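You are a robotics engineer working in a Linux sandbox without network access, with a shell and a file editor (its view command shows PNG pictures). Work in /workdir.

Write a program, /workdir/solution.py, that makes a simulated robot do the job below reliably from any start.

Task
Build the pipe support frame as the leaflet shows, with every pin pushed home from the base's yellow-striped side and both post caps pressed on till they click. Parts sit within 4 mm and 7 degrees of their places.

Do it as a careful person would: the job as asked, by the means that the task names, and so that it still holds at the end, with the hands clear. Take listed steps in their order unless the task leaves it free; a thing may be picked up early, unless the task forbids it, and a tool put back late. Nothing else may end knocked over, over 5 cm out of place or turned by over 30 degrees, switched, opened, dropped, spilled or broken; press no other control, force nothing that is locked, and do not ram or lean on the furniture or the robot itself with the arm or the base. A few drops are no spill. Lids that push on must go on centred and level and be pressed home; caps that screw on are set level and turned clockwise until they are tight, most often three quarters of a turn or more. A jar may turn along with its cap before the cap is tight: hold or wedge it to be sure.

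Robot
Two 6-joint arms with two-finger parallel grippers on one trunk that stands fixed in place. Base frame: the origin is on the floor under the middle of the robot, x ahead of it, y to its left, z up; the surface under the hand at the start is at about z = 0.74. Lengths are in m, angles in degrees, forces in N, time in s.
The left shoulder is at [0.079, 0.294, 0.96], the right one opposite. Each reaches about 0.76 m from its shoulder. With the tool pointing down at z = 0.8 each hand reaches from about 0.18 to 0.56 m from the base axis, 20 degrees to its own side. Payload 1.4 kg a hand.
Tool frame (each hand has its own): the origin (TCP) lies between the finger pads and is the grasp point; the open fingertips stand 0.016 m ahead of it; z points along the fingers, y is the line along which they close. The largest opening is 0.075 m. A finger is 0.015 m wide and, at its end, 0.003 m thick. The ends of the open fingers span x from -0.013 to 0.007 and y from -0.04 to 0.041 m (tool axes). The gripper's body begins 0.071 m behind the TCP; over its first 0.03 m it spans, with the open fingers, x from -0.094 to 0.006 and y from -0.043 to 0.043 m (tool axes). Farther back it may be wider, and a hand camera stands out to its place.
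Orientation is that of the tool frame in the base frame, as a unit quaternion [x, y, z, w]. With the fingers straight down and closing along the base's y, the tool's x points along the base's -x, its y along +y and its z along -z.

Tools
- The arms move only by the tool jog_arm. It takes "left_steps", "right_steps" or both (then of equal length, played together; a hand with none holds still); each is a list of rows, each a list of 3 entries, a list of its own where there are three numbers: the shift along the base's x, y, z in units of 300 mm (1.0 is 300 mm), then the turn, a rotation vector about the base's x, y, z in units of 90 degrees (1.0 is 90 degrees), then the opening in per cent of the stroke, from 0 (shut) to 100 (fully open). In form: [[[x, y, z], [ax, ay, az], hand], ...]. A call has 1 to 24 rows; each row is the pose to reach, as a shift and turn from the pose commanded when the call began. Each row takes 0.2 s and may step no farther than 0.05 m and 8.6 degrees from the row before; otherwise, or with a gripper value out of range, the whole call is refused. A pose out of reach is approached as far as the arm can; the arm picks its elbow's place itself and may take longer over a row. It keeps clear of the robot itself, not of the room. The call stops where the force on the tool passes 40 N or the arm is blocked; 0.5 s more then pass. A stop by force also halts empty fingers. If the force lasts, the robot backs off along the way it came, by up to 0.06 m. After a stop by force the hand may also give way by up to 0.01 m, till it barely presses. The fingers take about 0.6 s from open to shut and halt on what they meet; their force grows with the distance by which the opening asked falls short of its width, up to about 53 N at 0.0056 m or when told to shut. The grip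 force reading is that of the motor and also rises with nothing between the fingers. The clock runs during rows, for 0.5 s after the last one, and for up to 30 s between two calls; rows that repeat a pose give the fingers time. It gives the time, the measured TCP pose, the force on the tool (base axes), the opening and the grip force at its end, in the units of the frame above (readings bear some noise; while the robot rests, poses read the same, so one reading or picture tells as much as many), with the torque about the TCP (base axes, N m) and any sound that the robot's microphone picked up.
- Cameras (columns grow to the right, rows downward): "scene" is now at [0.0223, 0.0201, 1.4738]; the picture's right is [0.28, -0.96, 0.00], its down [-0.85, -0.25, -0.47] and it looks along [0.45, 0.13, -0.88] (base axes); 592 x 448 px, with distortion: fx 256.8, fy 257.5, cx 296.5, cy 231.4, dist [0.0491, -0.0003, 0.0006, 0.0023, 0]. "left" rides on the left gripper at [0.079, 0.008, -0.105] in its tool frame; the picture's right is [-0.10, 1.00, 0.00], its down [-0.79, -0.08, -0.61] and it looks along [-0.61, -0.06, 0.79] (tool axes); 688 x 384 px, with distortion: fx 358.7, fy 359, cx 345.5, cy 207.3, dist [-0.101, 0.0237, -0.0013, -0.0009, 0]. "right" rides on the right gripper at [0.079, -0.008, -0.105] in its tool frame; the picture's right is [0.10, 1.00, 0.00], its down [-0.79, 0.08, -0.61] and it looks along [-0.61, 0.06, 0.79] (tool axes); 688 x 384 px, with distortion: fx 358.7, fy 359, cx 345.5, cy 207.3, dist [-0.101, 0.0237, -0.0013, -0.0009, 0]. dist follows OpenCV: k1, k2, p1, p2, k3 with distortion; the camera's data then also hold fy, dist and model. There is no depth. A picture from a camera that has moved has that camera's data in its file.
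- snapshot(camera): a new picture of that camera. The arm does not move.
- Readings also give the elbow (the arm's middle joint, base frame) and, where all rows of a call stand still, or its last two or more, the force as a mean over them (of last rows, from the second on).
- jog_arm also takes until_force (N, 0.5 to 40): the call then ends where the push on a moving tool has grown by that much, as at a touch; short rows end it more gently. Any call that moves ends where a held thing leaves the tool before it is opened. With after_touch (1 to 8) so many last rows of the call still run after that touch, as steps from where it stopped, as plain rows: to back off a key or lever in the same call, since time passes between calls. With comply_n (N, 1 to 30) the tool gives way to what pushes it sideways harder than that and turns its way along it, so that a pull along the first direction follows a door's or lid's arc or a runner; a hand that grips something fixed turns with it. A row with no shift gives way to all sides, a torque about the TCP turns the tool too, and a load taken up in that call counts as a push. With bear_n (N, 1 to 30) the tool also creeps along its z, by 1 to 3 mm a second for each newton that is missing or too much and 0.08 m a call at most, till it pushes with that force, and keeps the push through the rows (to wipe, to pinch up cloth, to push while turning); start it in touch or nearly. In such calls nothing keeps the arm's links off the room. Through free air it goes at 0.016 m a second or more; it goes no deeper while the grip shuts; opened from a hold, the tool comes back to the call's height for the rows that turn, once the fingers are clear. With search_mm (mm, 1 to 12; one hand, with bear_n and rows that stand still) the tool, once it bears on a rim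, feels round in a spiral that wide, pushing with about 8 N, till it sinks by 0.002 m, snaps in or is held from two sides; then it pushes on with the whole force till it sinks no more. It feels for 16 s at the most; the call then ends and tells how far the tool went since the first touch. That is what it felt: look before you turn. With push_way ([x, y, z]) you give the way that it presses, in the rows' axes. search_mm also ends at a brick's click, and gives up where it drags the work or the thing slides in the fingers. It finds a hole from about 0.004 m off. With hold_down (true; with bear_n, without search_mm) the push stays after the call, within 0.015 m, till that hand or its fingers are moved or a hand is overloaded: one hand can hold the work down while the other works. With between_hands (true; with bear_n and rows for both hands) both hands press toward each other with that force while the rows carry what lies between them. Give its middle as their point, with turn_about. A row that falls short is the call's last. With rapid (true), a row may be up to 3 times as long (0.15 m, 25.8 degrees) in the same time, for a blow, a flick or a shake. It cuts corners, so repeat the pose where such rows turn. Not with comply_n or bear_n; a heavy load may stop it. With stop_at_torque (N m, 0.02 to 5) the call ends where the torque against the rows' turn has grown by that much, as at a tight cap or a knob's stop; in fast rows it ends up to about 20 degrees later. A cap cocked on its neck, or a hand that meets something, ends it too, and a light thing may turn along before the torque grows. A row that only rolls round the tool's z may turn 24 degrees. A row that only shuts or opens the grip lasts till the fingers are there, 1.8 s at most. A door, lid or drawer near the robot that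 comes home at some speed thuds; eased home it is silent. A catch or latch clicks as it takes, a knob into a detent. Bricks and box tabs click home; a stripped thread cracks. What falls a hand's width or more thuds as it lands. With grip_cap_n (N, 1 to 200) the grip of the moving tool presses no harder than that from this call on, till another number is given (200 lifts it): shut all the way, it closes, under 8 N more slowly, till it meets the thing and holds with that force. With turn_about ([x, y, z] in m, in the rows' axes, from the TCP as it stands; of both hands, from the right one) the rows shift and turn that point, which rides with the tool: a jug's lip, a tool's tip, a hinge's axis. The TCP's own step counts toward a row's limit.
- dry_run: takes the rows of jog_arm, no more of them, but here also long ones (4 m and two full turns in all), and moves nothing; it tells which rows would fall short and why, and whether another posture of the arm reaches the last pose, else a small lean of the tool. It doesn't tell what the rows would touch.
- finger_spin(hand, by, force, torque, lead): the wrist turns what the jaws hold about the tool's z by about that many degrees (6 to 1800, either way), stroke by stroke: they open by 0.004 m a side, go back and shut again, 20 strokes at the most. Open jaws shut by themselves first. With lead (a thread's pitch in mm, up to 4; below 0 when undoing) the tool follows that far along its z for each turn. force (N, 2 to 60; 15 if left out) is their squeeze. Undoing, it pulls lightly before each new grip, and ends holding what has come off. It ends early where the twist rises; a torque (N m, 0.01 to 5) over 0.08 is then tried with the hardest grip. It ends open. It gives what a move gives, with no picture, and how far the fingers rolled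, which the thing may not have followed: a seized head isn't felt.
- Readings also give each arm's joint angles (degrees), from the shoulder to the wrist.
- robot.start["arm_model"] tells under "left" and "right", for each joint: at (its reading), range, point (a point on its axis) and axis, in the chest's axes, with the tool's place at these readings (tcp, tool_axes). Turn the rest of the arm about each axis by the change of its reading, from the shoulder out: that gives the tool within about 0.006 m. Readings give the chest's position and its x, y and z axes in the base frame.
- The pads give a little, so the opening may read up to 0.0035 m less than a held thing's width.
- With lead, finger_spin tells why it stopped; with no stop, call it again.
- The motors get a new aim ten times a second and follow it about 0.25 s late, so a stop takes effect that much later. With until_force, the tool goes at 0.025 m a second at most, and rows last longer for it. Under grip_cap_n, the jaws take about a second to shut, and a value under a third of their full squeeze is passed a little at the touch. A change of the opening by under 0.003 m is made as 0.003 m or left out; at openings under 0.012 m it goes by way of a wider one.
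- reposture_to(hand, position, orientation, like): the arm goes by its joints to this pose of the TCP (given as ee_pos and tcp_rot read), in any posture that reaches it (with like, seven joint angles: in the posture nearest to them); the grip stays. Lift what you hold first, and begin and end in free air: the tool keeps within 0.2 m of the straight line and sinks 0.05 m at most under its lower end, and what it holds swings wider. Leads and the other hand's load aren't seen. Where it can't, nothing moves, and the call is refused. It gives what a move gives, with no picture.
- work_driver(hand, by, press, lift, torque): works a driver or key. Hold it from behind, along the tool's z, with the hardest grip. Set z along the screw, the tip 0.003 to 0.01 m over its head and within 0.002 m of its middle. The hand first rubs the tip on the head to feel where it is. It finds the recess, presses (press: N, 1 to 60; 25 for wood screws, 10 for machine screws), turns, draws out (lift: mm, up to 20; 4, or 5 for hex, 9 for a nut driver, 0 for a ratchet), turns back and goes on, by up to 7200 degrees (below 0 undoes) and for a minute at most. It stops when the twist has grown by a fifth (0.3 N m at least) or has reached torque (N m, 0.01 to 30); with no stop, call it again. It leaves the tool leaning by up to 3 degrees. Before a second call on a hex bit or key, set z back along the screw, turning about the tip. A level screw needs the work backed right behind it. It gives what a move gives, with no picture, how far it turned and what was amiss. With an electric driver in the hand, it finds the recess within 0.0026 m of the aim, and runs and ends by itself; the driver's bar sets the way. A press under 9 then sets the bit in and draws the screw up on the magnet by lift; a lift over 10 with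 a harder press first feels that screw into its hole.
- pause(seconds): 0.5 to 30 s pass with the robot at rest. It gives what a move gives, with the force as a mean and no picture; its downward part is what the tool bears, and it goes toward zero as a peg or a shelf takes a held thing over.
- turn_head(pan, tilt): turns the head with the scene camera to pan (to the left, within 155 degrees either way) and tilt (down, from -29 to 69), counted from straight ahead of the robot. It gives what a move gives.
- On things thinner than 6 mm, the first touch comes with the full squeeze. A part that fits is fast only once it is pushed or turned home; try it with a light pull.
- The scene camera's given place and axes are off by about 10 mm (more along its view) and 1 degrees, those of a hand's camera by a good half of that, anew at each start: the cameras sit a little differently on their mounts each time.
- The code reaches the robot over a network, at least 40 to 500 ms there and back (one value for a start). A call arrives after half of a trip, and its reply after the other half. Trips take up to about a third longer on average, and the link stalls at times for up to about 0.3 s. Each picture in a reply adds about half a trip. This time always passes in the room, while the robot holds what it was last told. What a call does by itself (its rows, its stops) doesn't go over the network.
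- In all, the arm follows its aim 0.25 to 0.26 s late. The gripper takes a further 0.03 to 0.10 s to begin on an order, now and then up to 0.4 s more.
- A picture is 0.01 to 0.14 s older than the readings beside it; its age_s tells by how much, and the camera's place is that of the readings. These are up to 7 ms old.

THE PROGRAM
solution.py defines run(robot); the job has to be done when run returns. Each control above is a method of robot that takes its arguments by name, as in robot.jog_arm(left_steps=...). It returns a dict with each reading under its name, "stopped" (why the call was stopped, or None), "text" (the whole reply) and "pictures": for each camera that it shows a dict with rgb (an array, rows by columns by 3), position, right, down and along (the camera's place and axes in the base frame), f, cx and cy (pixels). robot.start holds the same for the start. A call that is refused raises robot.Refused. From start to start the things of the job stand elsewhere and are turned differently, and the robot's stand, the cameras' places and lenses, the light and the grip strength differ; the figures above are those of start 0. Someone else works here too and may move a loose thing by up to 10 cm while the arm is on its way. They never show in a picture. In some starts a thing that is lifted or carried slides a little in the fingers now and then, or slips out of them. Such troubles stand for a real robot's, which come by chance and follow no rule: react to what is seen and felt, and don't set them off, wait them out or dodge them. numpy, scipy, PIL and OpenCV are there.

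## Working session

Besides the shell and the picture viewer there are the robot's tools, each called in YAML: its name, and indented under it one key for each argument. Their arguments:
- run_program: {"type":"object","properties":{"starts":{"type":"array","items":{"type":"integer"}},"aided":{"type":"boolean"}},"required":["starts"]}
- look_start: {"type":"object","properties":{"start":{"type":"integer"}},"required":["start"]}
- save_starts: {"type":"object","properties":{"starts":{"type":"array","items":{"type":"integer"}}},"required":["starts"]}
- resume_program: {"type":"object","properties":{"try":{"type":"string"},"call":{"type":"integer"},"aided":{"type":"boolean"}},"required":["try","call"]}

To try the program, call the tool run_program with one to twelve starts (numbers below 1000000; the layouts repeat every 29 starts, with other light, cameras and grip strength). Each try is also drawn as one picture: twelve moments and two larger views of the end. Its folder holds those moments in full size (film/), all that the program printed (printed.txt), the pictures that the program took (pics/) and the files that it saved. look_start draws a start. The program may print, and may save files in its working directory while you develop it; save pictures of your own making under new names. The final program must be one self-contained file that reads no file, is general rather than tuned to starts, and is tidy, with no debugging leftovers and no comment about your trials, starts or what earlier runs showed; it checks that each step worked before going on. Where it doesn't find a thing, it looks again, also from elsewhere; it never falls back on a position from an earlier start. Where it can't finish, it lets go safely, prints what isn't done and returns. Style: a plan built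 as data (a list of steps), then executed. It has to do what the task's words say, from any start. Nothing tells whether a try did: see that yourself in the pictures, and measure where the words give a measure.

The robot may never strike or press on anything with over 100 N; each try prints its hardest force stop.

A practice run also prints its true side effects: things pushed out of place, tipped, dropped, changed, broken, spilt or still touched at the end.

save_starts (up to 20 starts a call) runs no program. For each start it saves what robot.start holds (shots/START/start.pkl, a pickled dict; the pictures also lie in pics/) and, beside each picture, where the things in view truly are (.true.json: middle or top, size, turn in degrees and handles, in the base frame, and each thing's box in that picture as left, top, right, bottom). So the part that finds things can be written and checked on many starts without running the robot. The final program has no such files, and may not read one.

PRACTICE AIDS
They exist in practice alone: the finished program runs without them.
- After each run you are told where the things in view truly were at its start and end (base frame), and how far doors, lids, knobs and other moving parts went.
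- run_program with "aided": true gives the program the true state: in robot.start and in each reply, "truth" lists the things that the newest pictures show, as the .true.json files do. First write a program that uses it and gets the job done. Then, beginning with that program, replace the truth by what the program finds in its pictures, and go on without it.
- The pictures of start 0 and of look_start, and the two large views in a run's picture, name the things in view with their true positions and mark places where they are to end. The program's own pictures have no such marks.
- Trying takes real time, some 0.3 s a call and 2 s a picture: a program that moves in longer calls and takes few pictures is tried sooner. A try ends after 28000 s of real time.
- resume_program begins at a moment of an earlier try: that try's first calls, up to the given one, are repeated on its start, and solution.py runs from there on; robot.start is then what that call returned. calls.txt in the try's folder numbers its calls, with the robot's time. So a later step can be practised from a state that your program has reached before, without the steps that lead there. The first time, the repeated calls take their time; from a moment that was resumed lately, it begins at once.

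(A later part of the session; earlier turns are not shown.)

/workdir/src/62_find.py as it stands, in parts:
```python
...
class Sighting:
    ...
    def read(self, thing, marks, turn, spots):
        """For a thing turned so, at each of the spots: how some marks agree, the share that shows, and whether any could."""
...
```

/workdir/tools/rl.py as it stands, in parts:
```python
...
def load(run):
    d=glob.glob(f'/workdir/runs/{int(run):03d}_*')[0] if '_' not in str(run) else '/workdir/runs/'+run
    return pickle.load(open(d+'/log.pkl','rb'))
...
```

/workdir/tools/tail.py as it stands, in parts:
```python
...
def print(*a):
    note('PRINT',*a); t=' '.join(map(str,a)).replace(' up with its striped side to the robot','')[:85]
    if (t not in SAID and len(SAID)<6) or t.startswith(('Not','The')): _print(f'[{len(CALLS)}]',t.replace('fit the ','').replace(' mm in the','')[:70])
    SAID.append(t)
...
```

```bash
cd /workdir; cat src/70_handle.py src/60_grips.py
```

```text
# ---------------------------------------------------------------- taking parts up and putting them down

ON_TABLE = spread((1, 1, 0.2), (0.05, 0.05, 1))
NUDGED = spread((25, 25, 0.3), (0.05, 0.05, 12))
GRIPPED = spread((1, 0.4, 1), (0.6, 1.2, 0.6))
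CANTED = spread((2, 1, 2), (4, 2.4, 3))
SLID = spread((5, 0.5, 5), (1, 7, 1))
LIFTS = np.array([shift(z=z) for z in (0.02, 0.012, 0.005)])
NEAR_STAND = 0.24
DRAGS = np.array([shift(x) for x in (0.036, 0.026, 0.016)])


@dataclass
class Grasp:
    """A way to take a part: the indices are those of pick_costs."""
    cost: float
    arm: Arm
    part: Thing
    cants: np.ndarray
    hold: int
    twin: int
    cant: int
    way: int


def carrying_cants(part):
    return LEVEL if part.kind == "pin" else CANTS


class Handler:
    def __init__(self, bench):
        self.bench, self.belief = bench, bench.belief
        self.work_area = []

    def picks(self, arm, part, place, chosen, cants, but=()):
        """pick_costs for a part, were it to lie at place and some things not there. Holds that have failed cost more."""
        obstacles = self.bench.obstacles(arm, [part, *but], [(place, part.shape.bulk)], arms=False)
        grips = GRIPS[part.kind]
        costs, tools = pick_costs(arm, grips, place, obstacles, chosen, cants), grips.twins @ grips.holds[:, None]
        for tool in (tool for hand, tool in part.tried if hand is arm):
            costs += 2 * np.exp(-(((tools - tool) * [2, 2, 2, 40]) ** 2).sum(axis=(2, 3)))[..., None, None]
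        return costs

    def choose(self, part, later=None, place=None, but=(), cants=LEVEL):
        """The cheapest grasp of a part, given what each arm's holds cost later on, or None."""
        grasps, own = [], GRIPS[part.kind].costs
        place = self.bench.place(part) if place is None else place
        for arm, costs in (later or dict.fromkeys(self.bench.arms, 0 * own)).items():
            if np.isfinite(costs).any():
                total = self.picks(arm, part, place, np.isfinite(costs), cants, but) + (costs + own)[:, None, None, None]
                grasps.append(Grasp(total.min(), arm, part, cants, *np.unravel_index(total.argmin(), total.shape)))
        return min((grasp for grasp in grasps if np.isfinite(grasp.cost)), key=lambda grasp: grasp.cost, default=None)

    def approach(self, grasp):
        """The tool's poses from the grasp outwards."""
        grips = GRIPS[grasp.part.kind]
        sweeps = pick_sweeps(self.bench.place(grasp.part), grips.holds[[grasp.hold]], grips.twins, grasp.cants)
        return sweeps[0, grasp.twin, grasp.cant, grasp.way]

    def confirm(self, arm, part):
        """Measures a part that is about to be taken, and makes sure that it still lies as the grasp was planned."""
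        before = self.bench.place(part)
        self.belief.loosen(part, in_axes(before, ON_TABLE))
        if not self.bench.look(arm, part, in_axes(before, NUDGED / (16 if part.kind == "pin" else 1))):
            part.credit = -1
            raise Setback(f"a {part.kind} isn't where it was")
        distance, angle = gap(before, self.bench.place(part))
        if distance > 0.01 or angle > 8:
            part.tried = []
            raise Setback(f"a {part.kind} has moved")

    def close_on(self, grasp):
        """Shuts the fingers on a part; gives by what step the pads are off their aim."""
        arm, part, grips = grasp.arm, grasp.part, GRIPS[grasp.part.kind]
        self.bench.other(arm).park()
        part.tried.append((arm, grips.twins[grasp.twin] @ grips.holds[grasp.hold]))
        roomy = arm.room(self.bench.obstacles(arm), arm.solve(self.approach(grasp)[3:]), STROKE)[0] > 8 * MM
        arm.reopen(STROKE if roomy else grips.widths[grasp.hold] + PLAY)
        arm.travel(self.approach(grasp)[3])
        self.confirm(arm, part)
        arm.opening = grips.widths[grasp.hold] + PLAY
        arm.glide(self.approach(grasp)[3])
        arm.glide(self.approach(grasp)[2])
        if self.bench.measure(self.bench.snap(arm), part) is False:
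            self.confirm(arm, part)
        arm.glide(self.approach(grasp)[1])
        arm.settle(self.approach(grasp)[0], 0.8)
        off = step_between(self.approach(grasp)[0] @ pose(PAD), arm.tool @ pose(PAD))
        if np.linalg.norm(off[:3]) > 4 * MM:
            raise Setback(f"something keeps the fingers off a {part.kind}")
        arm.set_grip(0, touching=True)
        return off

    def take(self, grasp):
        """Grips a part and lifts it."""
        arm, part, grips = grasp.arm, grasp.part, GRIPS[grasp.part.kind]
        off = self.close_on(grasp)
        if abs(arm.width - grips.widths[grasp.hold]) > 5:
            raise Setback(f"the {part.kind} isn't between the fingers")
        hold = nudge(grips.holds[grasp.hold] @ pose(PAD), off * [1, 0, 1, 0, 1, 0]) @ pose(-PAD)
        self.lift(arm, part, hold, CANTED if grasp.cant else GRIPPED)
        part.tried.pop()

    def pluck(self, grasp):
        """Takes up a part by feel alone, with the fingers wide open."""
        arm = grasp.arm
        self.bench.other(arm).park()
        arm.reopen(STROKE)
        arm.travel(self.approach(grasp)[3])
        arm.glide(self.approach(grasp)[0], 4)
        arm.set_grip(0, touching=True)
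        self.lift(arm, grasp.part, GRIPS[grasp.part.kind].holds[grasp.hold], SLID)

    def lift(self, arm, part, hold, doubt):
        self.bench.put(part, arm, inverse(hold), spread(0, 0))
        self.loosen_load(arm, doubt)
        for lifted in LIFTS @ arm.tool:
            if joint_slack(arm.solve(lifted)) > 1:
                arm.glide(lifted, 5)
                break
        arm.withdraw()
        self.check_load(arm, [self.bench.snap(arm)])

    def about_pads(self, arm, cov):
        """A covariance of the load's pose in the fingers, given in tool axes about the pads, in the load's axes."""
        to_load = adjoint(inverse(self.belief.means[arm.load]) @ pose(PAD))
        return to_load @ cov @ to_load.T

    def loosen_load(self, arm, cov):
        self.belief.loosen(arm.load, self.about_pads(arm, cov))

    def check_load(self, arm, pictures):
        """Measures how the load sits in the fingers, where it may have slid; gives whether it sits as it did."""
        if arm.width < 8:
            raise Setback(f"the {arm.load.kind} has slipped out")
        self.loosen_load(arm, SLID / 400)
        slid = self.bench.follow(pictures, arm.load, self.about_pads(arm, SLID))
        return any([self.bench.measure(picture, arm.load) for picture in pictures]) and not slid

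    def spots(self, part, rest, avoid):
        """Free places for a part to rest in, by spot and turn; the spots nearest to it come first."""
        here = self.bench.place(part)[:3, 3]
        grid = np.array([(x, y, TABLE) for x in np.arange(0.21, 0.64, 0.02) for y in np.arange(-0.6, 0.6, 0.02)])
        grid = grid[np.argsort(np.linalg.norm(grid - here, axis=1))]
        places = shifts(grid)[:, None] @ np.array(turns_about(EZ, 8)) @ rest
        others = self.bench.bodies(thing for thing in self.bench.things if thing is not part)
        obstacles = Obstacles([(shift(0.03, 0, -0.05), ROOM[:1]), *self.bench.keep_out, *others, *avoid])
        corners = np.vstack([list(itertools.product(*limits)) for limits in part.shape.bulk])
        flat = places.reshape(-1, 4, 4)
        free = self.bench.table_room(corners @ np.swapaxes(flat[:, :3, :3], 1, 2) + flat[:, None, :3, 3]).min(axis=1) > 0.012
        free[free] = obstacles.room([(flat[free], part.shape.skin, 0)]) > 0.022
        found, free = [], free.reshape(places.shape[:2])
        for i in np.flatnonzero(free.any(axis=1)):
            if all(np.linalg.norm(grid[i] - grid[j]) > 0.055 or (free[i] & ~free[j]).any() for j in found):
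                found.append(i)
        return [places[i][free[i]] for i in found]

    def set_down(self, arm, place):
        """Puts the load down on the table."""
        part = arm.load
        arm.travel(shift(z=HOVER + 0.008) @ place @ inverse(self.belief.means[part]))
        self.check_load(arm, [self.bench.snap(arm)])
        goal = place @ inverse(self.belief.means[part])
        arm.glide(shift(z=0.008) @ goal)
        arm.probe(goal, -EZ, np.arange(4, -16, -2.5) * MM, [PAD])
        arm.set_grip(arm.width + 12)
        self.bench.put(part, None, place, in_axes(place, 4 * ON_TABLE))
        arm.withdraw()
        arm.set_grip(STROKE)
        self.bench.look(arm, part, in_axes(place, NUDGED / 9))

    def move(self, part, rests, suits=None, avoid=()):
        """Moves a part to the nearest free place that suits(place); gives whether there is one that a hand can do."""
        grips, here, cants = GRIPS[part.kind], self.bench.place(part), carrying_cants(part)
        picks = {arm: self.picks(arm, part, here, grips.every, cants).min(axis=(1, 2, 3)) + grips.costs
                 for arm in self.bench.arms}
        arms = sorted((arm for arm in picks if np.isfinite(picks[arm].min())), key=lambda arm: picks[arm].min())
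        for rest, more, arm in itertools.product(rests, (self.work_area, []), arms):
            obstacles = self.bench.obstacles(arm, [part], arms=False)
            for places in self.spots(part, rest, [*avoid, *more])[:40]:
                later = put_costs(arm, grips, places, -EZ, 0, obstacles, picks[arm] < picks[arm].min() + 5)
                totals = (later + picks[arm][:, None]).min(axis=0)
                for i in np.argsort(totals)[:4]:
                    if np.isfinite(totals[i]) and (suits is None or suits(places[i])):
                        self.take(self.choose(part, {arm: later[:, i]}, cants=cants))
                        self.set_down(arm, places[i])
                        return True
        return False

    def drag_out(self, part):
        """Drags a part that lies too close to the robot's stand away from it; gives whether a hand can."""
        grasp, place = self.choose(part, cants=STEEP_CANTS), self.bench.place(part)
        if not grasp:
            return False
        arm, opening = grasp.arm, GRIPS[part.kind].widths[grasp.hold] + PLAY
        obstacles = self.bench.obstacles(arm, [part], arms=False)
        free = obstacles.room([(DRAGS @ shift(z=0.008) @ place, part.shape.skin, 0)]) > 0.007
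        free &= np.isfinite(arm.rate(DRAGS[:, None] @ self.approach(grasp), obstacles, opening))
        if free.any():
            self.close_on(grasp)
            step = DRAGS[free][0]
            arm.glide(step @ arm.tool, 4, touching=True)
            arm.set_grip(opening)
            self.bench.put(part, None, step @ self.bench.place(part), in_axes(place, 9 * ON_TABLE))
            arm.withdraw()
            self.bench.look(arm, part, in_axes(place, NUDGED / 9))
        return free.any()

    def free(self, part):
        """Makes a part that no hand can take free to be taken; gives whether there was anything to do."""
        others = [other for other in self.bench.things if other.loose and other is not part]
        place = self.bench.place(part)
        if self.choose(part, cants=carrying_cants(part)):
            return False
        grasp, room = self.choose(part, but=others, cants=carrying_cants(part)), []
        if not grasp and place[0, 3] < NEAR_STAND:
            if self.drag_out(part):
                return True
            grasp, room = self.choose(part, but=others, cants=STEEP_CANTS), [(DRAGS[0] @ place, part.shape.bulk)]
        room = room + grasp.arm.swept(self.approach(grasp)) if grasp else []
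        in_the_way = sorted(set(self.bench.loose_in(room)) - {part}, key=lambda other: gap(self.bench.place(other), place)[0])
        return any(self.move(other, RESTS[other.kind][:2], avoid=room) for other in in_the_way)

    def clear(self, bodies, but=()):
        """Moves the loose parts, but for some, out of some boxes."""
        for _ in range(12):
            in_the_way = [part for part in self.bench.loose_in(bodies) if part not in but]
            if not in_the_way:
                return
            in_the_way.sort(key=lambda part: -np.ptp(part.shape.skin, axis=0).max())
            if not any(self.move(part, RESTS[part.kind][:2], avoid=bodies) for part in in_the_way):
                if not any(self.free(part) for part in in_the_way):
                    break
        raise Setback(f"a {in_the_way[0].kind} can't be moved out of the way")

    def lay_anew(self, parts, later):
        """Lays one of some parts so that a hold suits both there and later on, or else turns it or frees it."""
        rests = RESTS[parts[0].kind]
        if not (any(self.move(part, rests, lambda place: self.choose(part, later, place)) for part in parts)
                or any(self.move(part, rests, lambda place: gap(place, self.bench.place(part))[1] > 80) for part in parts)
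                or any(self.free(part) for part in parts)):
            raise Setback(f"no {parts[0].kind} can be taken")

    def unload(self, arm):
        """Puts down what the hand holds, in any way that it can rest."""
        part, hold = arm.load, inverse(self.belief.means[arm.load])
        obstacles = self.bench.obstacles(arm)
        for rest, avoid in itertools.product(RESTS[part.kind], (self.work_area, [])):
            for places in self.spots(part, rest, avoid):
                places = (places[:, None] @ GRIPS[part.kind].twins).reshape(-1, 4, 4)
                costs = arm.rate(put_sweeps(places, -EZ, 0, hold[None])[0], obstacles, arm.width + 10, least=0)
                if np.isfinite(costs.min()):
                    return self.set_down(arm, places[costs.argmin()])
        raise Setback(f"no place to put the {part.kind} down")


# ---------------------------------------------------------------- ways to hold the parts, and their places

PAD = np.array([-1, 0, 6]) * MM
FINGERTIP = np.array([1, 0, 16]) * MM


class Grips:
    """The ways to hold or push a kind of part: the tool's poses in its axes, its widths there (mm) and their costs.

    Each way comes from a spot (point in mm, turn of the jaws, width, cost) and a lean about the line
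    along which the jaws close. The twins are the turns that leave the part looking the same.
    """

    def __init__(self, spots, leans, best_lean, twins, contact=PAD):
        ways = [(pose(np.array(point) * MM) @ tool_turn(turn, lean) @ pose(-contact), width,
                 cost + min(((abs(lean) - best_lean) / 50) ** 2, 2)) for point, turn, width, cost in spots for lean in leans]
        self.holds, self.widths, self.costs = map(np.array, zip(*ways))
        self.twins, self.every = np.array(twins), np.ones(len(ways), bool)


def turns_about(axis, count):
    return [spin(axis, 360 * i / count) for i in range(count)]


# How far (degrees) the jaws may be off level as they close on a part that is to be built in, carried aside, or dragged.
LEVEL = np.array((0,))
CANTS = np.array((0, -9, 9))
STEEP_CANTS = np.array((-17, 17, -25, 25))
ALL_ROUND = *range(-165, -60, 15), *range(-60, 61, 10), *range(75, 181, 15)
GRIPS = {
    "post": Grips([((0, 0, z), 0, 30, cost) for z, cost in ((168, 0), (148, 0), (117, 0.2), (85, 0.5))],
                  ALL_ROUND, 20, turns_about(EZ, 4)),
    "bar": Grips([((x, 0, 18), 0, 30, (x / 35) ** 2) for x in (-58, -40, -30, -15, 15, 30, 40, 58)],
                 range(-40, 41, 8), 0, turns_about(EZ, 2)),
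    "pin": Grips([((-33, 0, 5), 0, 18, 0), ((-36, 0, 5), 0, 18, 0.5), ((-34, 0, 7.5), 0, 18, 1), ((-30, 0, 7.5), 180, 18, 1)],
                 (-30, -20, -10, 0, 10, *range(20, 51, 5)), 35, turns_about(EX, 36)),
    "cradle": Grips([((0, 0, 20), 0, 39, 0), ((0, 0, 27), 90, 44, 0.3)], ALL_ROUND, 10, turns_about(EZ, 2)),
    "cap": Grips([((0, 0, 18), 0, 36, 0)], ALL_ROUND, 10, turns_about(EZ, 4)),
}
PUSHES = {
    "post": Grips([((0, 0, POST_LENGTH), 0, 24, 0)], range(-20, 21, 10), 0, turns_about(EZ, 4), contact=FINGERTIP),
    "bar": Grips([((x, 0, BAR_HEIGHT), 0, 12, abs(x) / 10) for x in (-30, -15, 15, 30)], range(-30, 31, 10), 0,
                 turns_about(EZ, 2), contact=FINGERTIP),
    "pin": Grips([((-PIN_TIP - 2, 0, 0), 0, 0, 0)], range(30, 76, 5), 55, turns_about(EX, 36), contact=FINGERTIP),
    "cradle": Grips([((0, 0, 22), 0, 0, 0)], range(-30, 31, 10), 0, turns_about(EZ, 4), contact=FINGERTIP),
    "cap": Grips([((0, 0, CAP_HEIGHT), 0, 0, 0)], range(-20, 21, 5), 0, turns_about(EZ, 24), contact=FINGERTIP),
}
# How each kind can lie on the table; the first is the one from which it is built in.
RESTS = {
    "post": [np.eye(4), shift(-0.095, 0, 0.015) @ spin(EY, 90)],
    "bar": [np.eye(4), shift(0, 0.015, 0.02) @ spin(EX, 90)],
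    "pin": [shift(z=0.0069) @ spin(EY, 5.6)],
    "cradle": [np.eye(4), shift(z=0.03) @ spin(EX, 180), shift(0, 0.015, 0.0195) @ spin(EX, 90),
               shift(-0.015, 0, 0.022) @ spin(EY, 90)],
    "cap": [np.eye(4), shift(z=0.023) @ spin(EX, 180), shift(-0.012, 0, 0.018) @ spin(EY, 90)],
}


@dataclass(eq=False)
class Slot:
    """A part's place in the base's axes. It slides in by `travel` (m) along `way`, led by the parts in `led_by`."""
    name: str
    kind: str
    place: np.ndarray
    way: np.ndarray
    travel: float
    led_by: tuple = ()
    part: Thing = None


def post_slot(side):
    return Slot(f"{SIDES[side]} post", "post", shift(side * POST_X * MM, 0, PLATE * MM), -EZ, (SOCKET_TOP - PLATE) * MM)


def pin_slot(post, hole):
    in_socket = PLATE + hole < SOCKET_TOP
    face = SOCKET_HALF if in_socket else POST_HALF
    place = post.place @ shift(0, (-face - PIN_SHOULDER) * MM, hole * MM) @ spin(EZ, 90)
    return Slot(f"pin at {hole} mm in the {post.name}", "pin", place, EY, (PIN_TIP - PIN_SHOULDER) * MM,
                () if in_socket else (post,))


def bar_slot(name, posts, hole):
    return Slot(f"{name} crossbar", "bar", shift(z=(PLATE + hole + HOLE) * MM), -EZ, (POST_LENGTH - hole - HOLE) * MM, posts)


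def cradle_slot(bar):
    place = bar.place @ shift(z=(BAR_HEIGHT - CRADLE_LEGS) * MM)
    return Slot(f"cradle on the {bar.name}", "cradle", place, -EZ, CRADLE_LEGS * MM, (bar,))


def cap_slot(post):
    place = post.place @ shift(z=(POST_LENGTH - CAP_PLUG) * MM)
    return Slot(f"cap on the {post.name}", "cap", place, -EZ, CAP_PLUG * MM, (post,))


SIDES = {-1: "left", 1: "right"}


def leaflet_slots():
    """The places in the order in which the leaflet fills them."""
    posts = tuple(post_slot(side) for side in SIDES)
    lower, upper = (bar_slot(name, posts, hole) for name, hole in zip(("lower", "upper"), RINGED_HOLES))
    return [*posts,
            *(pin_slot(post, POST_HOLES[0]) for post in posts),
            *(pin_slot(post, RINGED_HOLES[0]) for post in posts),
            lower,
            cradle_slot(lower),
            *(pin_slot(post, RINGED_HOLES[1]) for post in posts),
            upper,
            cradle_slot(upper),
            *(cap_slot(post) for post in posts)]


HOVER = 0.012
PLAY = 14


def by_width(grips, chosen, rate):
    """Costs for the chosen ways to hold, rated in groups of one width; inf for the others."""
    costs = None
    for width in np.unique(grips.widths[chosen]):
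        group = np.flatnonzero(chosen & (grips.widths == width))
        found = rate(grips.holds[group], width)
        costs = np.full((len(chosen), *found.shape[1:]), np.inf) if costs is None else costs
        costs[group] = found
    return costs


def pick_sweeps(place, holds, twins, cants):
    """Tool poses up from a part at place, by hold, twin, cant, way out and distance. Steep jaws grip less deep."""
    tools = place @ twins @ holds[:, None]
    axes = unit(np.cross(tools[..., :3, 1], EZ))
    turns = Rotation.from_rotvec((axes[:, :, None] * cants[:, None] * DEG).reshape(-1, 3)).as_matrix()
    canted = np.repeat(tools[:, :, None], len(cants), axis=2) @ pose(PAD)
    canted[..., :3, :3] = turns.reshape(*canted.shape[:3], 3, 3) @ canted[..., :3, :3]
    backs = shifts(-PAD - 0.5 * MM * np.maximum(np.abs(cants) - CANTS.max(), 0)[:, None] * EZ)
    return ways_out((canted @ backs).reshape(-1, 4, 4), 0.05).reshape(*tools.shape[:2], len(cants), 3, 4, 4, 4)


def pick_costs(arm, grips, place, obstacles, chosen, cants):
    """What it costs to take a part from place, by hold, twin, cant and way in."""
    def rate(holds, width):
        sweeps = pick_sweeps(place, holds, grips.twins, cants)
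        cost = np.full(sweeps.shape[:4], np.inf)
        jaws = sweeps[:, :, 0, 0, 0, 2, :3]
        live = (np.abs(jaws[..., 1]) < (0.3 if len(grips.twins) > 4 else 0.72)) & (jaws[..., 2] < 0.1)
        if live.any():
            cost[live] = arm.rate(sweeps[live].reshape(-1, 4, 4, 4), obstacles, width + PLAY).reshape(-1, *cost.shape[2:])
        return cost + (8 * jaws[..., 1, None, None]) ** 2 + (cants[:, None] / 9.0) ** 2

    return by_width(grips, chosen, rate)


def put_sweeps(goals, way, travel, holds):
    """Tool poses from a part's goals back out of its place, by hold, goal and distance."""
    backs = shifts(-way * np.r_[np.linspace(0, travel, 2 + int(travel / 0.03)), travel + HOVER][:, None])
    return backs @ (goals @ holds[:, None])[:, :, None]


def put_costs(arm, grips, goals, way, travel, obstacles, chosen):
    """What it costs to bring a part to each of some goals, by hold and goal."""
    def rate(holds, width):
        sweeps = put_sweeps(goals, way, travel, holds)
        return arm.rate(sweeps.reshape(-1, *sweeps.shape[2:]), obstacles, width + 8).reshape(sweeps.shape[:2])

    return by_width(grips, chosen, rate)
```

```bash
cd /workdir; ls runs/031_start321/pics | tail -40; tools/n 031_start321 960 982 all | cut -c1-200 | tail -12; cat src/55_bench.py
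```

```text
798_left.json
798_left.png
808_right.json
808_right.png
811_right.json
811_right.png
817_right.json
817_right.png
821_right.json
821_right.png
824_right.json
824_right.png
852_right.json
852_right.png
856_right.json
856_right.png
859_right.json
859_right.png
865_right.json
865_right.png
870_right.json
870_right.png
872_right.json
872_right.png
890_right.json
890_right.png
925_left.json
925_left.png
953_left.json
953_left.png
976_left.json
976_left.png
980_left.json
980_left.png
983_left.json
983_left.png
984_left.json
984_left.png
996_left.json
996_left.png
[982]    fit 982 left pin  n139 sup 0.66 sur 3.7 fr 0.0 [-0.2  0.9 -0.8 -0.   0.3  0.2]
[982]    fit 982 left pin  n62 sup 0.68 sur 1.5 fr 0.0 [ 0.5  0.1  0.2 -0.   0.4 -0.6]
[982]    fit 982 left base  n200 sup 0.78 sur 0.6 fr 0.0 [ 0.1 -0.1 -0.2 -0.   0.1 -0. ]
[982]    fit 982 left bar  n74 sup 0.73 sur 1.8 fr 0.0 [-0.1  0.4  0.2 -0.1  0.1 -0.2]
[982]    fit 982 left bar  n150 sup 0.77 sur 2.8 fr 0.0 [ 0.2 -0.4  0.3 -0.   0.1  0.1]
[982]    fit 982 left post  n102 sup 0.84 sur 1.0 fr 0.0 [-0.1 -0.2  0.3  0.   0.  -0.1]
[982]    fit 982 left holder  n36 sup 0.62 sur 1.3 fr 0.0 [ 0.5  0.3  0.  -0.  -0.   0.3]
[982]    fit 982 left cradle  n38 sup 0.77 sur 1.8 fr 0.0 [ 0.1 -0.7  1.1 -0.  -0.   0.1]
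[982]   search 982 cap old FOUND c1 [0.472, 0.388, 0.74] y30 t0 n143 sup 0.86 sur 5 col 0.96 sh 1.00 ok | [0.468, 0.388, 0.74] y0 t0 n143 sup 0.86 sur 7 col 0.95 sh 1.00 
[982] mount ======== cap on the right post
[982] take left cap cost 0.7 hold 13 [ 0.  0. 18.] lean 0 twin 3 cant 0 way 0
[982] travel left [0.468, 0.388, 0.814]


# ---------------------------------------------------------------- the bench: things, arms and cameras

FIT_FLOOR = spread(0.3, 0.1)
MOUNT_DOUBT = spread((5, 4, 6), 0.6)
SUPPORT = {"base": 0.5, "post": 0.5, "bar": 0.5, "pin": 0.5, "cradle": 0.55, "cap": 0.55, "rack": 0.4, "holder": 0.4,
           "leaflet": 0.5}


def size_of(cov):
    """How far off, in m, a point some 2 cm from a pose's origin may be."""
    return np.sqrt(np.diag(cov) @ [1, 1, 1, 4e-4, 4e-4, 4e-4] / 3)


class Thing:
    """A thing on the bench. The belief holds its pose in its parent's axes: an arm's, the base's, or the room's.

    Its credit is 1 once it has been seen from close by, and falls below 0 when it is missed.
    """

    def __init__(self, kind):
        self.kind, self.shape, self.parent, self.credit = kind, SHAPES[kind], None, 0
        self.tried = []

    @property
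    def loose(self):
        return self.parent is None and self.kind in GRIPS


class Bench:
    def __init__(self, robot):
        self.robot, self.belief, self.rng = robot, Belief(), np.random.default_rng(0)
        self.things, self.keep_out, self.caution, self.clicked = [], [], 1.6, False
        self.arms = [Arm(self, "left", 1), Arm(self, "right", -1)]
        carriers = {"scene": None, **{arm.name: arm for arm in self.arms}}
        self.lenses = {name: Picture(robot.start["pictures"][name], arm) for name, arm in carriers.items()}
        self.table_edges = None
        self.belief.set("scene", np.eye(4), spread((6, 6, 11), 0.9))
        for arm in self.arms:
            arm.take_in(robot.start)
            arm.command = arm.joints
            near_enough = Fit(arm.reading, np.diag([1 / 0.007 ** 2] * 3 + [0] * 3))
            self.belief.learn(arm.guess(), near_enough, FIT_FLOOR)

    def other(self, arm):
        return self.arms[arm is self.arms[0]]

    def of_kind(self, kind):
        return [thing for thing in self.things if thing.kind == kind]

    def guess(self, thing):
        if isinstance(thing, Arm):
            return thing.guess()
        return self.guess(thing.parent) @ self.belief[thing] if thing.parent else self.belief[thing]

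    def place(self, thing):
        if isinstance(thing, Arm):
            return thing.tool
        return self.place(thing.parent) @ self.belief.means[thing] if thing.parent else self.belief.means[thing]

    def put(self, thing, parent, place, cov):
        """From now on the thing stands at place in its parent's axes."""
        for arm in self.arms:
            arm.load = thing if arm is parent else None if arm.load is thing else arm.load
        thing.parent = parent
        self.belief.set(thing, place, cov)
        if thing not in self.things:
            self.things.append(thing)
        return thing

    def lose(self, thing):
        """Forgets a thing that is no longer where it was."""
        self.put(thing, None, np.eye(4), spread(0, 0))
        self.things.remove(thing)

    def bodies(self, things):
        return [(self.place(thing), thing.shape.bulk) for thing in things]

    def obstacles(self, arm=None, but=(), more=(), arms=True):
        """All that the arm has to keep clear of, but for some things, and with more bodies."""
        bodies = self.bodies(thing for thing in self.things if thing not in but and (not arm or thing.parent is not arm))
        others = self.other(arm).bodies() if arm and arms else []
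        return Obstacles([(np.eye(4), ROOM), *self.keep_out, *bodies, *others, *more])

    def table_room(self, points):
        """How far inside the job's part of the table top some points lie."""
        return -(points[..., :2] @ self.table_edges[:, :2].T + self.table_edges[:, 2]).max(axis=-1)

    def gap_to_fixtures(self, thing, places):
        """The least room between a thing at some places and all that is not to be moved."""
        fixtures = self.bodies(other for other in self.things if other.parent is None and not other.loose and other is not thing)
        return Obstacles(self.keep_out + fixtures).room([(places.reshape(-1, 4, 4), thing.shape.skin, 0)]).min()

    def loose_in(self, bodies):
        """The loose parts that lie in or close by some boxes."""
        obstacles = Obstacles(bodies)
        return [part for part in self.things
                if part.loose and obstacles.room([(self.place(part)[None], part.shape.skin, 0)])[0] < 0.012]

    def jog(self, paths, touching=False):
        """Leads arms through equally long runs of postures. Unless they are touching, their trims follow their lag."""
        count = len(next(iter(paths.values())))
        for first in range(0, count, 22):
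            pieces = {arm: path[first:first + 22] for arm, path in paths.items()}
            reply = self.robot.jog_arm(**{arm.name + "_steps": arm.rows(piece) for arm, piece in pieces.items()})
            self.clicked |= any(sound in str(reply.get("heard")) for sound in ("snap", "click"))
            for arm in self.arms:
                arm.take_in(reply)
            for arm, piece in pieces.items():
                arm.command = piece[-1] + arm.trim
                if reply["stopped"] or any(key.startswith(arm.name + " hand out of reach") for key in reply):
                    arm.take_in(self.robot.pause(seconds=0.5))
                    arm.command, arm.trim = arm.joints, np.zeros(6)
                elif first + 22 >= count and not touching:
                    way = unit((arm.readings(arm.command)[0] - arm.reading)[:3, 3])
                    arm.take_up_lag(free=arm.push(reply, way) < HELD_UP)
            if reply["stopped"]:
                raise Setback(reply["stopped"])
        return reply

    # ------------------------------------------------------------ seeing

    def snap(self, arm=None):
        """A picture by a hand's camera, or by the scene camera."""
        name = arm.name if arm else "scene"
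        picture = self.lenses[name] = Picture(self.robot.snapshot(camera=name)["pictures"][name], arm)
        return picture

    def eye(self, picture):
        return picture.arm.camera() if picture.arm else self.belief.fixed(picture.given) @ self.belief["scene"]

    def screens(self, arm, but=()):
        """What may stand between the arm's camera and a thing, other than its own hand."""
        found = [(self.place(thing), thing.shape.solids, 0.8 * MM) for thing in self.things if thing not in but]
        for other in self.arms:
            if other is not arm:
                limbs = other.bodies()[1:]
                found.append((other.tool, hand_solids(round(other.width)), 3 * MM))
                found += [(place, [Solid(list(itertools.product(*bulk[0])))], 0) for place, bulk in limbs]
        return found + [(np.eye(4), [STAND], 3 * MM)]

    def screen_off(self, picture, camera, screens, place, shape, slack=0.0):
        """Tells the picture which of the screens may hide a shape at place from a camera."""
        back = inverse(camera)
        picture.blockers = []
        if picture.arm:
            hand = inverse(self.belief.means[picture.arm, "camera"])
            picture.blockers.append((hand, hand_solids(round(picture.arm.width)), 1.2 * MM))
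        target = apply(back @ place, shape.skin)
        seen = picture.project(target)
        low, high, far = seen.min(axis=0) - 8 - slack, seen.max(axis=0) + 8 + slack, target[:, 2].max()
        for where, solids, margin in screens:
            corners = apply(back @ where, np.vstack([solid.corners for solid in solids]))
            pixels = picture.project(corners)
            if corners[:, 2].min() < far and corners[:, 2].max() > 0 and (
                    corners[:, 2].min() < 0.02 or ((pixels.max(axis=0) > low) & (pixels.min(axis=0) < high)).all()):
                picture.blockers.append((back @ where, solids, margin))

    def match(self, picture, thing, slack=0):
        """Fits a thing in a picture; slack is the covariance of a move that it may have made."""
        eye = self.eye(picture)
        guess = eye.inverse() @ self.guess(thing)
        self.screen_off(picture, eye.mean, self.screens(picture.arm, [thing]), self.place(thing), thing.shape, 40)
        return fit(picture, thing.shape, guess.mean, self.belief.doubt(guess) + FIT_FLOOR + slack)

    def measure(self, picture, thing):
        """Refines a thing's pose from a picture. Gives None if too little of it is in view, else whether it is there."""
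        found = self.match(picture, thing)
        if found.points < 12 + 15 * found.freedom:
            return None
        if found.support < SUPPORT[thing.kind] or found.worth < SUPPORT[thing.kind] - 0.04 or found.surprise > 30:
            return False
        self.belief.learn(self.eye(picture).inverse() @ self.guess(thing), found, FIT_FLOOR)
        return True

    def follow(self, pictures, thing, slack):
        """Looks whether a thing has made a move of covariance slack, and if so takes that over. Gives whether it has."""
        means, start = self.belief.means, self.belief.means[thing]
        options = [start @ inverse(self.place(thing)) @ self.eye(picture).mean @ self.match(picture, thing, slack).place
                   for picture in pictures]
        scores = []
        for option in (start, *options):
            means[thing] = option
            fits = [self.match(picture, thing, slack / 100) for picture in pictures]
            scores.append(np.mean([found.support * found.points / (found.points + 10) for found in fits]))
        best = int(np.argmax(scores[1:]))
        moved = scores[1 + best] > max(scores[0] + 0.08, SUPPORT[thing.kind] - 0.05)
        means[thing] = options[best] if moved else start
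        if moved:
            self.belief.loosen(thing, slack / 10)
        return moved

    def measure_hand(self, arm, pictures):
        """Learns how the camera sits on the hand, from the two pictures in which the fingers show best."""
        fits = []
        for picture in pictures:
            picture.blockers = []
            fits.append(fit(picture, hand_shape(round(arm.width)), inverse(MOUNTS[arm.name]), MOUNT_DOUBT, 4))
        for found in sorted(fits, key=lambda found: found.support)[-2:]:
            if found.support > 0.6:
                self.belief.learn(self.belief[arm, "camera"].inverse(), found, spread((0.7, 0.3, 1.2), 0.3))

    def look(self, arm, thing, slack, landmarks=()):
        """Takes a picture and measures a thing that may have moved by slack; gives whether it was seen."""
        picture = self.snap(arm)
        for landmark in landmarks:
            self.measure(picture, landmark)
        self.follow([picture], thing, slack)
        if self.measure(picture, thing):
            return True
        self.belief.loosen(thing, slack / 10)
        return bool(self.measure(picture, thing))

    def viewpoints(self, arm, point, distances, more=()):
        """Tool poses, free to take, from which the arm's camera has a point in the part that the fingers leave open."""
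        mount = self.belief.means[arm, "camera"]
        yaws = np.arange(-100, 101, 25) - 25 * arm.side + self.rng.uniform(-12, 12)
        tools = np.array([pose(point) @ tool_turn(yaw, pitch) @ pose(-apply(mount, unit([0, -0.22, 1]) * distance))
                          for yaw in yaws for pitch in (-15, 0, 15, 30, 45) for distance in distances])
        obstacles, margin = self.obstacles(arm, more=more), self.caution * 0.018
        cost = sum(arm.rate(tools[:, None], obstacles, opening, least=margin, ample=2 * margin) for opening in (STROKE, 20))
        joints = arm.solve(tools)
        return tools[np.isfinite(cost) & (np.abs(joints[:, 5]) < 100) & (joints[:, 2] > STRETCHED + 4)]

    def best_view(self, arm, point, things, wanted, more=(), unlike=()):
        """The tool pose, unlike some, from which a look at the things leaves least doubt about the wanted guesses."""
        tools = self.viewpoints(arm, point, (0.17, 0.23, 0.31), more)
        tools = tools[[all(gap(tool, other)[1] > 20 for other in unlike) for tool in tools]] if len(tools) else tools
        tools = tools[self.rng.permutation(len(tools))[:36]]
        picture, mount = self.lenses[arm.name], self.belief.means[arm, "camera"]
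        guesses = [self.guess(thing) for thing in things]
        screens = [self.screens(arm, [thing]) for thing in things]
        here, best = arm.joints, (np.inf, None)
        for tool, joints in zip(tools, arm.solve(tools)):
            arm.joints = joints
            eye = arm.camera().inverse()
            arm.joints = here
            slopes, noises = [], []
            for thing, guess, screen in zip(things, guesses, screens):
                self.screen_off(picture, tool @ mount, screen, guess.mean, thing.shape)
                outline = Outline(picture, thing.shape, (eye @ guess).mean)
                if len(outline.at) >= 20:
                    jacobian = outline.jacobian()
                    slopes.append((eye @ guess).slope)
                    noises.append(np.linalg.inv((jacobian.T * outline.weight) @ jacobian + np.eye(6)) + FIT_FLOOR)
            if slopes:
                left = [self.belief.doubt_after(guess, np.vstack(slopes), block_diag(*noises)) for guess in wanted]
                score = max(map(size_of, left)) * (1 + 0.3 * np.linalg.norm((joints - here) * LEVERS))
                best = min(best, (score, tool), key=lambda pair: pair[0])
        return best[1]
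```

```bash
cd /workdir; ls runs/031_start321/pics | grep png | tr '\n' ' '; cat tools/rl.py; cat tools/tail.py
```

```text
000_left.png 000_right.png 000_scene.png 008_scene.png 013_left.png 020_left.png 022_left.png 025_left.png 028_left.png 033_left.png 041_right.png 044_right.png 049_right.png 054_right.png 058_right.png 063_right.png 065_right.png 068_right.png 072_right.png 075_right.png 081_left.png 086_left.png 090_left.png 095_right.png 098_right.png 1000_left.png 1011_left.png 1018_right.png 1021_right.png 1029_right.png 1039_scene.png 1041_left.png 1043_left.png 1046_left.png 1057_left.png 1060_left.png 106_right.png 1071_left.png 1079_right.png 1088_scene.png 108_right.png 1090_left.png 1097_right.png 1105_scene.png 1107_left.png 1114_right.png 1123_scene.png 1125_left.png 1132_right.png 119_right.png 126_left.png 131_right.png 153_left.png 155_right.png 162_left.png 165_left.png 177_left.png 179_left.png 181_left.png 206_left.png 213_right.png 216_right.png 225_right.png 227_right.png 230_right.png 263_right.png 266_right.png 270_right.png 276_right.png 280_right.png 283_right.png 286_left.png 287_right.png 316_right.png 343_right.png 348_right.png 351_right.png 360_right.png 363_right.png 365_right.png 390_right.png 397_right.png 400_right.png 409_right.png 414_right.png 416_right.png 442_right.png 447_right.png 450_right.png 459_right.png 462_right.png 464_right.png 497_right.png 500_right.png 503_right.png 511_right.png 515_right.png 517_right.png 553_right.png 562_left.png 565_left.png 574_left.png 578_left.png 589_left.png 596_right.png 599_right.png 611_right.png 615_right.png 618_right.png 646_right.png 652_left.png 655_left.png 663_left.png 666_left.png 668_left.png 692_left.png 695_left.png 698_left.png 704_left.png 708_left.png 711_left.png 740_left.png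 744_left.png 747_left.png 753_left.png 759_left.png 763_left.png 765_right.png 766_left.png 768_right.png 769_left.png 798_left.png 808_right.png 811_right.png 817_right.png 821_right.png 824_right.png 852_right.png 856_right.png 859_right.png 865_right.png 870_right.png 872_right.png 890_right.png 925_left.png 953_left.png 976_left.png 980_left.png 983_left.png 984_left.png 996_left.png import sys,pickle,glob,numpy as np
sys.path.insert(0,'/workdir/tools')
from dev import *
np.set_printoptions(precision=1,suppress=True,linewidth=200)
def load(run):
    d=glob.glob(f'/workdir/runs/{int(run):03d}_*')[0] if '_' not in str(run) else '/workdir/runs/'+run
    return pickle.load(open(d+'/log.pkl','rb'))
def rd(r,n): return pose(r[n+'_ee_pos'],Rotation.from_quat(r[n+'_tcp_rot']).as_matrix())
import dev
class _U(pickle.Unpickler):
    def persistent_load(s,i):
        if i.startswith('S:'): return SHAPES[i[2:]]
        if i.startswith('C:'): return getattr(dev,i[2:])
        return (lambda p:np.ones(p.shape[:-1],bool)) if i=='lambda' else None
def state(run,n): return _U(open(f'/workdir/runs/{run}/state_{n}.pkl','rb')).load()
def plan_view(bench,extra=(),pts=(),name='a'):
    S=900; im=np.full((int(.85*S),int(1.5*S),3),255,np.uint8); px=lambda p:np.c_[(.75-p[:,1])*S,(.9-p[:,0])*S].astype(np.int32)
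    def dr(bodies,col,t=1):
        for P,bulk in bodies:
            for b in bulk: cv2.polylines(im,[cv2.convexHull(px(apply(P,list(itertools.product(*b)))))],True,col,t)
    dr(extra,(200,200,255)); dr([(np.eye(4),ROOM[:1])]+bench.keep_out,(150,150,150)); dr(bench.bodies(bench.things),(0,0,0),2)
    for p in pts: cv2.circle(im,tuple(px(np.array([p]))[0].tolist()),3,(0,160,0),-1)
    cv2.imwrite(f'/workdir/view/{name}.png',cv2.resize(im,None,fx=.7,fy=.7,interpolation=cv2.INTER_AREA))
def fresh(b):
    for a in b.bench.arms: a.parking=shift(0.16,0.5*a.side,1.0)@tool_turn(60*a.side,10)
    return b


# ---- development only
import pickle, time, traceback, zlib
np.set_printoptions(precision=2, suppress=True, linewidth=200)
KIND={'frame base':'base','frame post':'post','frame crossbar':'bar','frame pin':'pin','pipe cradle':'cradle','post cap':'cap'}
CALLS=[]; NOTES=[]; FITS=[]; BENCH=[]; EYES={}
def note(*a): NOTES.append(f'[{len(CALLS)}] '+' '.join(str(x) for x in a))
class Logged:
    def __init__(s,robot): s.robot=robot; s.start=robot.start; s.Refused=robot.Refused
    def __getattr__(s,name):
        def call(**kw):
            r=getattr(s.robot,name)(**kw); CALLS.append((name,kw,r))
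            extra=[l for l in r['text'].split('\n') if any(w in l for w in ('heard','stopped','reach','thud','left the'))and not l.startswith('stops so far')]
            if extra: note('!!',extra)
            if name=='snapshot' and 'truth' in r and BENCH: compare(r['truth'])
            return r
        return call
def true_pose(t):
    k=KIND[t['name']]; h={'pin':0,'base':.0285,'post':.095,'bar':.015,'cradle':.015,'cap':.0115}[k]
    P=pose(t['centre'])@spin(EZ,t['yaw'])
    if k=='pin': return P@spin(EZ,90)@spin(EY,t['tilt']-90)
    return P@spin(EX,t['tilt'])@shift(z=-h)
MID={'pin':0,'base':.0285,'post':.095,'bar':.015,'cradle':.015,'cap':.0115}
LAST={}
def compare(T):
    b=BENCH[0]
    for arm in b.arms:
        if arm.load:
            P=b.place(arm.load)@shift(z=MID[arm.load.kind]); c=[t for t in T if KIND.get(t['name'])==arm.load.kind]
            if c:
                t=min(c,key=lambda t:np.linalg.norm(t['centre']-P[:3,3]))
                ax=P[:3,0 if arm.load.kind=='pin' else 2]
                note('     truth-belief',arm.load.kind,((t['centre']-P[:3,3])/MM).round(0),'tilt',t['tilt'],round(np.degrees(np.arccos(ax[2])),1),'yaw',t['yaw'],round(heading(P)-90*(arm.load.kind=='pin'),1))
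def mmdeg(s): return np.r_[s[:3]/MM,s[3:]/DEG].round(1)
_match=Bench.match
def match(self,picture,thing,slack=0):
    eye=self.eye(picture); prior=(eye.inverse()@self.guess(thing)).mean
    f=_match(self,picture,thing,slack); EYES[picture.call]=eye.mean
    if f.points>=12:
        FITS.append(dict(call=picture.call,kind=thing.kind,prior=prior,place=f.place,support=f.support,points=f.points,surprise=f.surprise,wide=np.ndim(slack)>0,held=isinstance(thing.parent,Arm),eye=picture.arm and picture.arm.name,blockers=[(p,[x.corners for x in so],m) for p,so,m in picture.blockers]))
        if not np.ndim(slack): note('   fit',picture.call+1,picture.arm and picture.arm.name,thing.kind,'held' if isinstance(thing.parent,Arm) else '',f'n{f.points} sup {f.support:.2f} sur {f.surprise:.1f} fr {f.freedom:.1f}'+(' FEW' if f.points<12+15*f.freedom else ''),mmdeg(step_between(prior,f.place)))
    return f
Bench.match=match
_snap=Bench.snap
def snap(self,arm=None):
    p=_snap(self,arm); p.call=len(CALLS)-1; return p
Bench.snap=snap
_follow=Bench.follow
def follow(self,pictures,thing,slack):
    a=self.belief.means[thing]; m=_follow(self,pictures,thing,slack)
    if m: note('  MOVED',thing.kind,mmdeg(step_between(a,self.belief.means[thing])))
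    return m
Bench.follow=follow
def traced(cls,name,show=lambda *a:'',after=None):
    old=getattr(cls,name)
    def new(self,*a,**k):
        if show: note(name,show(self,*a))
        r=old(self,*a,**k)
        if after: note(' ',name,'->',after(self,r,*a))
        return r
    setattr(cls,name,new)
xyz=lambda g:g[:3,3].round(3).tolist()
traced(Arm,'travel',lambda s,g,*a:f'{s.name} {xyz(g)}')
traced(Arm,'probe',None,lambda s,r,g,w,*a:f'short {r/MM:.1f} side {(np.cross((g-s.tool)[:3,3],w)/MM).round(1)}')
traced(Arm,'lean',None,lambda s,r,t,p,f:f'{np.linalg.norm(f):.0f} N read {r[s.name+"_wrist_force"]} off {mmdeg(step_between(t,s.tool))}')
traced(Handler,'take',lambda s,g:f'{g.arm.name} {g.part.kind} cost {g.cost:.1f} hold {g.hold} {(GRIPS[g.part.kind].holds[g.hold]@pose(PAD))[:3,3]*1000} lean {np.degrees(np.arccos(-GRIPS[g.part.kind].holds[g.hold][2,2])):.0f} twin {g.twin} cant {g.cant} way {g.way}')
traced(Handler,'drag_out',lambda s,p:p.kind,lambda s,r,p:f'{r} {xyz(s.bench.place(p))}')
traced(Handler,'set_down',lambda s,a,p:f'{a.load.kind} {xyz(p)}')
traced(Builder,'mount',lambda s,sl:'======== '+sl.name)
traced(Builder,'inspect',None,lambda s,r,sl,*a:f'{sl.name} {r and np.round(r,1)}')
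traced(Builder,'doubts_at_mouth',None,lambda s,r,*a:np.round(np.array(r)/MM,2))
traced(Builder,'ease',None,lambda s,r,p:f'{xyz(p)} {heading(p):.0f} {r:.1f}')
traced(Mover,'haul',lambda s,h:f'======== {xyz(h.path[0])} {heading(h.path[0]):.0f} to {xyz(h.path[-1])} {heading(h.path[-1]):.0f}',lambda s,r,h:f'{xyz(s.bench.place(s.base))} {heading(s.bench.place(s.base)):.1f}')
traced(Mover,'felt',None,lambda s,r,h:r.round(3).tolist())
_print=print
SAID=[]
def print(*a):
    note('PRINT',*a); t=' '.join(map(str,a)).replace(' up with its striped side to the robot','')[:85]
    if (t not in SAID and len(SAID)<6) or t.startswith(('Not','The')): _print(f'[{len(CALLS)}]',t.replace('fit the ','').replace(' mm in the','')[:70])
    SAID.append(t)
_init=Bench.__init__
def init(self,robot): _init(self,robot); BENCH.append(self)
Bench.__init__=init
def dump():
    for n,k,r in CALLS:
        for p in r.get('pictures',{}).values():
            if n!='snapshot': p.pop('rgb',None)
    pickle.dump(dict(calls=CALLS,fits=FITS,eyes=EYES),open('log.pkl','wb')); open('notes.txt','w').write('\n'.join(NOTES)+'\n')
_run=run
def run(robot):
    t0=time.process_time()
    try: _run(Logged(robot))
    except Exception: note(traceback.format_exc()); _print(traceback.format_exc()[-600:])
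    finally: _print('cpu',round(time.process_time()-t0),'calls',len(CALLS)); dump()
BUILDER=[]; DUMPS=[0]
_binit=Builder.__init__
def binit(self,*a): _binit(self,*a); BUILDER.append(self)
Builder.__init__=binit
class _P(pickle.Pickler):
    def persistent_id(s,o):
        if isinstance(o,Shape): return ([k for k,v in SHAPES.items() if v is o]+[None])[0] and 'S:'+[k for k,v in SHAPES.items() if v is o][0]
        if isinstance(o,Logged): return 'robot'
        if isinstance(o,type) and o.__name__ in globals() and globals()[o.__name__] is o and o.__module__==Arm.__module__: return 'C:'+o.__name__
        if type(o).__name__=='function' and o.__name__=='<lambda>': return 'lambda'
_sinit=Setback.__init__
def sinit(self,*a):
    Exception.__init__(self,*a)
    if DUMPS[0]<8 and BUILDER:
        import sys
        DUMPS[0]+=1; loc={k:v for k,v in sys._getframe(1).f_locals.items() if not callable(v)}
        try: _P(open(f'state_{len(CALLS)}.pkl','wb')).dump((BUILDER[0],loc))
        except Exception as e: note('dump failed',e)
Setback.__init__=sinit
```

```bash
cd /workdir; cat > tools/t1.py <<'E'
exec(open('tools/rl.py').read())
L=load('031_start321'); C=L['calls']
ims=[]
for c in (1019,1036):
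    im=C[c][2]['pictures']['right']['rgb'].copy()
    ims.append(im)
    for f in L['fits']:
        if f['call']==c: print(c,f['kind'],f['wide'],f['support'],f['points'],f['prior'][:3,3]*1000,f['place'][:3,3]*1000)
cv2.imwrite('view/a.png',np.vstack(ims)[...,::-1])
E
tools/py tools/t1.py; ls tools
```

```text
1019 cap True 0.420765737668666 124 [ -1.2 -46.9 181.3] [ -0.5 -48.6 153.7]
1019 cap True 0.4671748365173104 124 [ -1.2 -46.9 181.3] [  1.3 -45.3 181.3]
1019 cap True 0.4884078863947454 124 [ -0.5 -48.6 153.7] [ -1.4 -49.  159. ]
1019 cap False 0.463813311673595 124 [ -1.2 -46.9 181.3] [  1.2 -45.3 181.4]
1019 cap False 0.507200740266885 124 [ -1.2 -46.9 181.3] [ -1.7 -49.7 162.5]
1036 cap True 0.40129797029338776 124 [  0.1 -49.1 175.2] [  4.1 -50.7 152.4]
1036 cap True 0.4315513359993775 124 [  0.1 -49.1 175.2] [  3.6 -49.3 170.5]
1036 cap True 0.43998973869238395 124 [  4.1 -50.7 152.4] [  1.9 -50.5 150.8]
1036 cap False 0.4276293585644567 124 [  0.1 -49.1 175.2] [  3.5 -49.8 172.7]
1036 cap False 0.43515231113819314 124 [  0.1 -49.1 175.2] [  3.7 -48.8 168.4]
aided.py
build.sh
cal1.py
cal2.py
cal3.py
crop.py
dev.py
dims.py
dims2.py
dims3.py
dims4.py
dry.py
dv
ed.py
explib.py
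fing.py
jl.py
kin.py
lay.py
lg.py
lint.py
mk.sh
mont.py
n
old_70_build.txt
py
rl.py
rp.py
scn.py
show.py
sim.py
stiff.py
sv.py
svlog.py
svonly.py
svrep.py
t1.py
t2.py
t3.py
t4.py
tail.py
top.py
```

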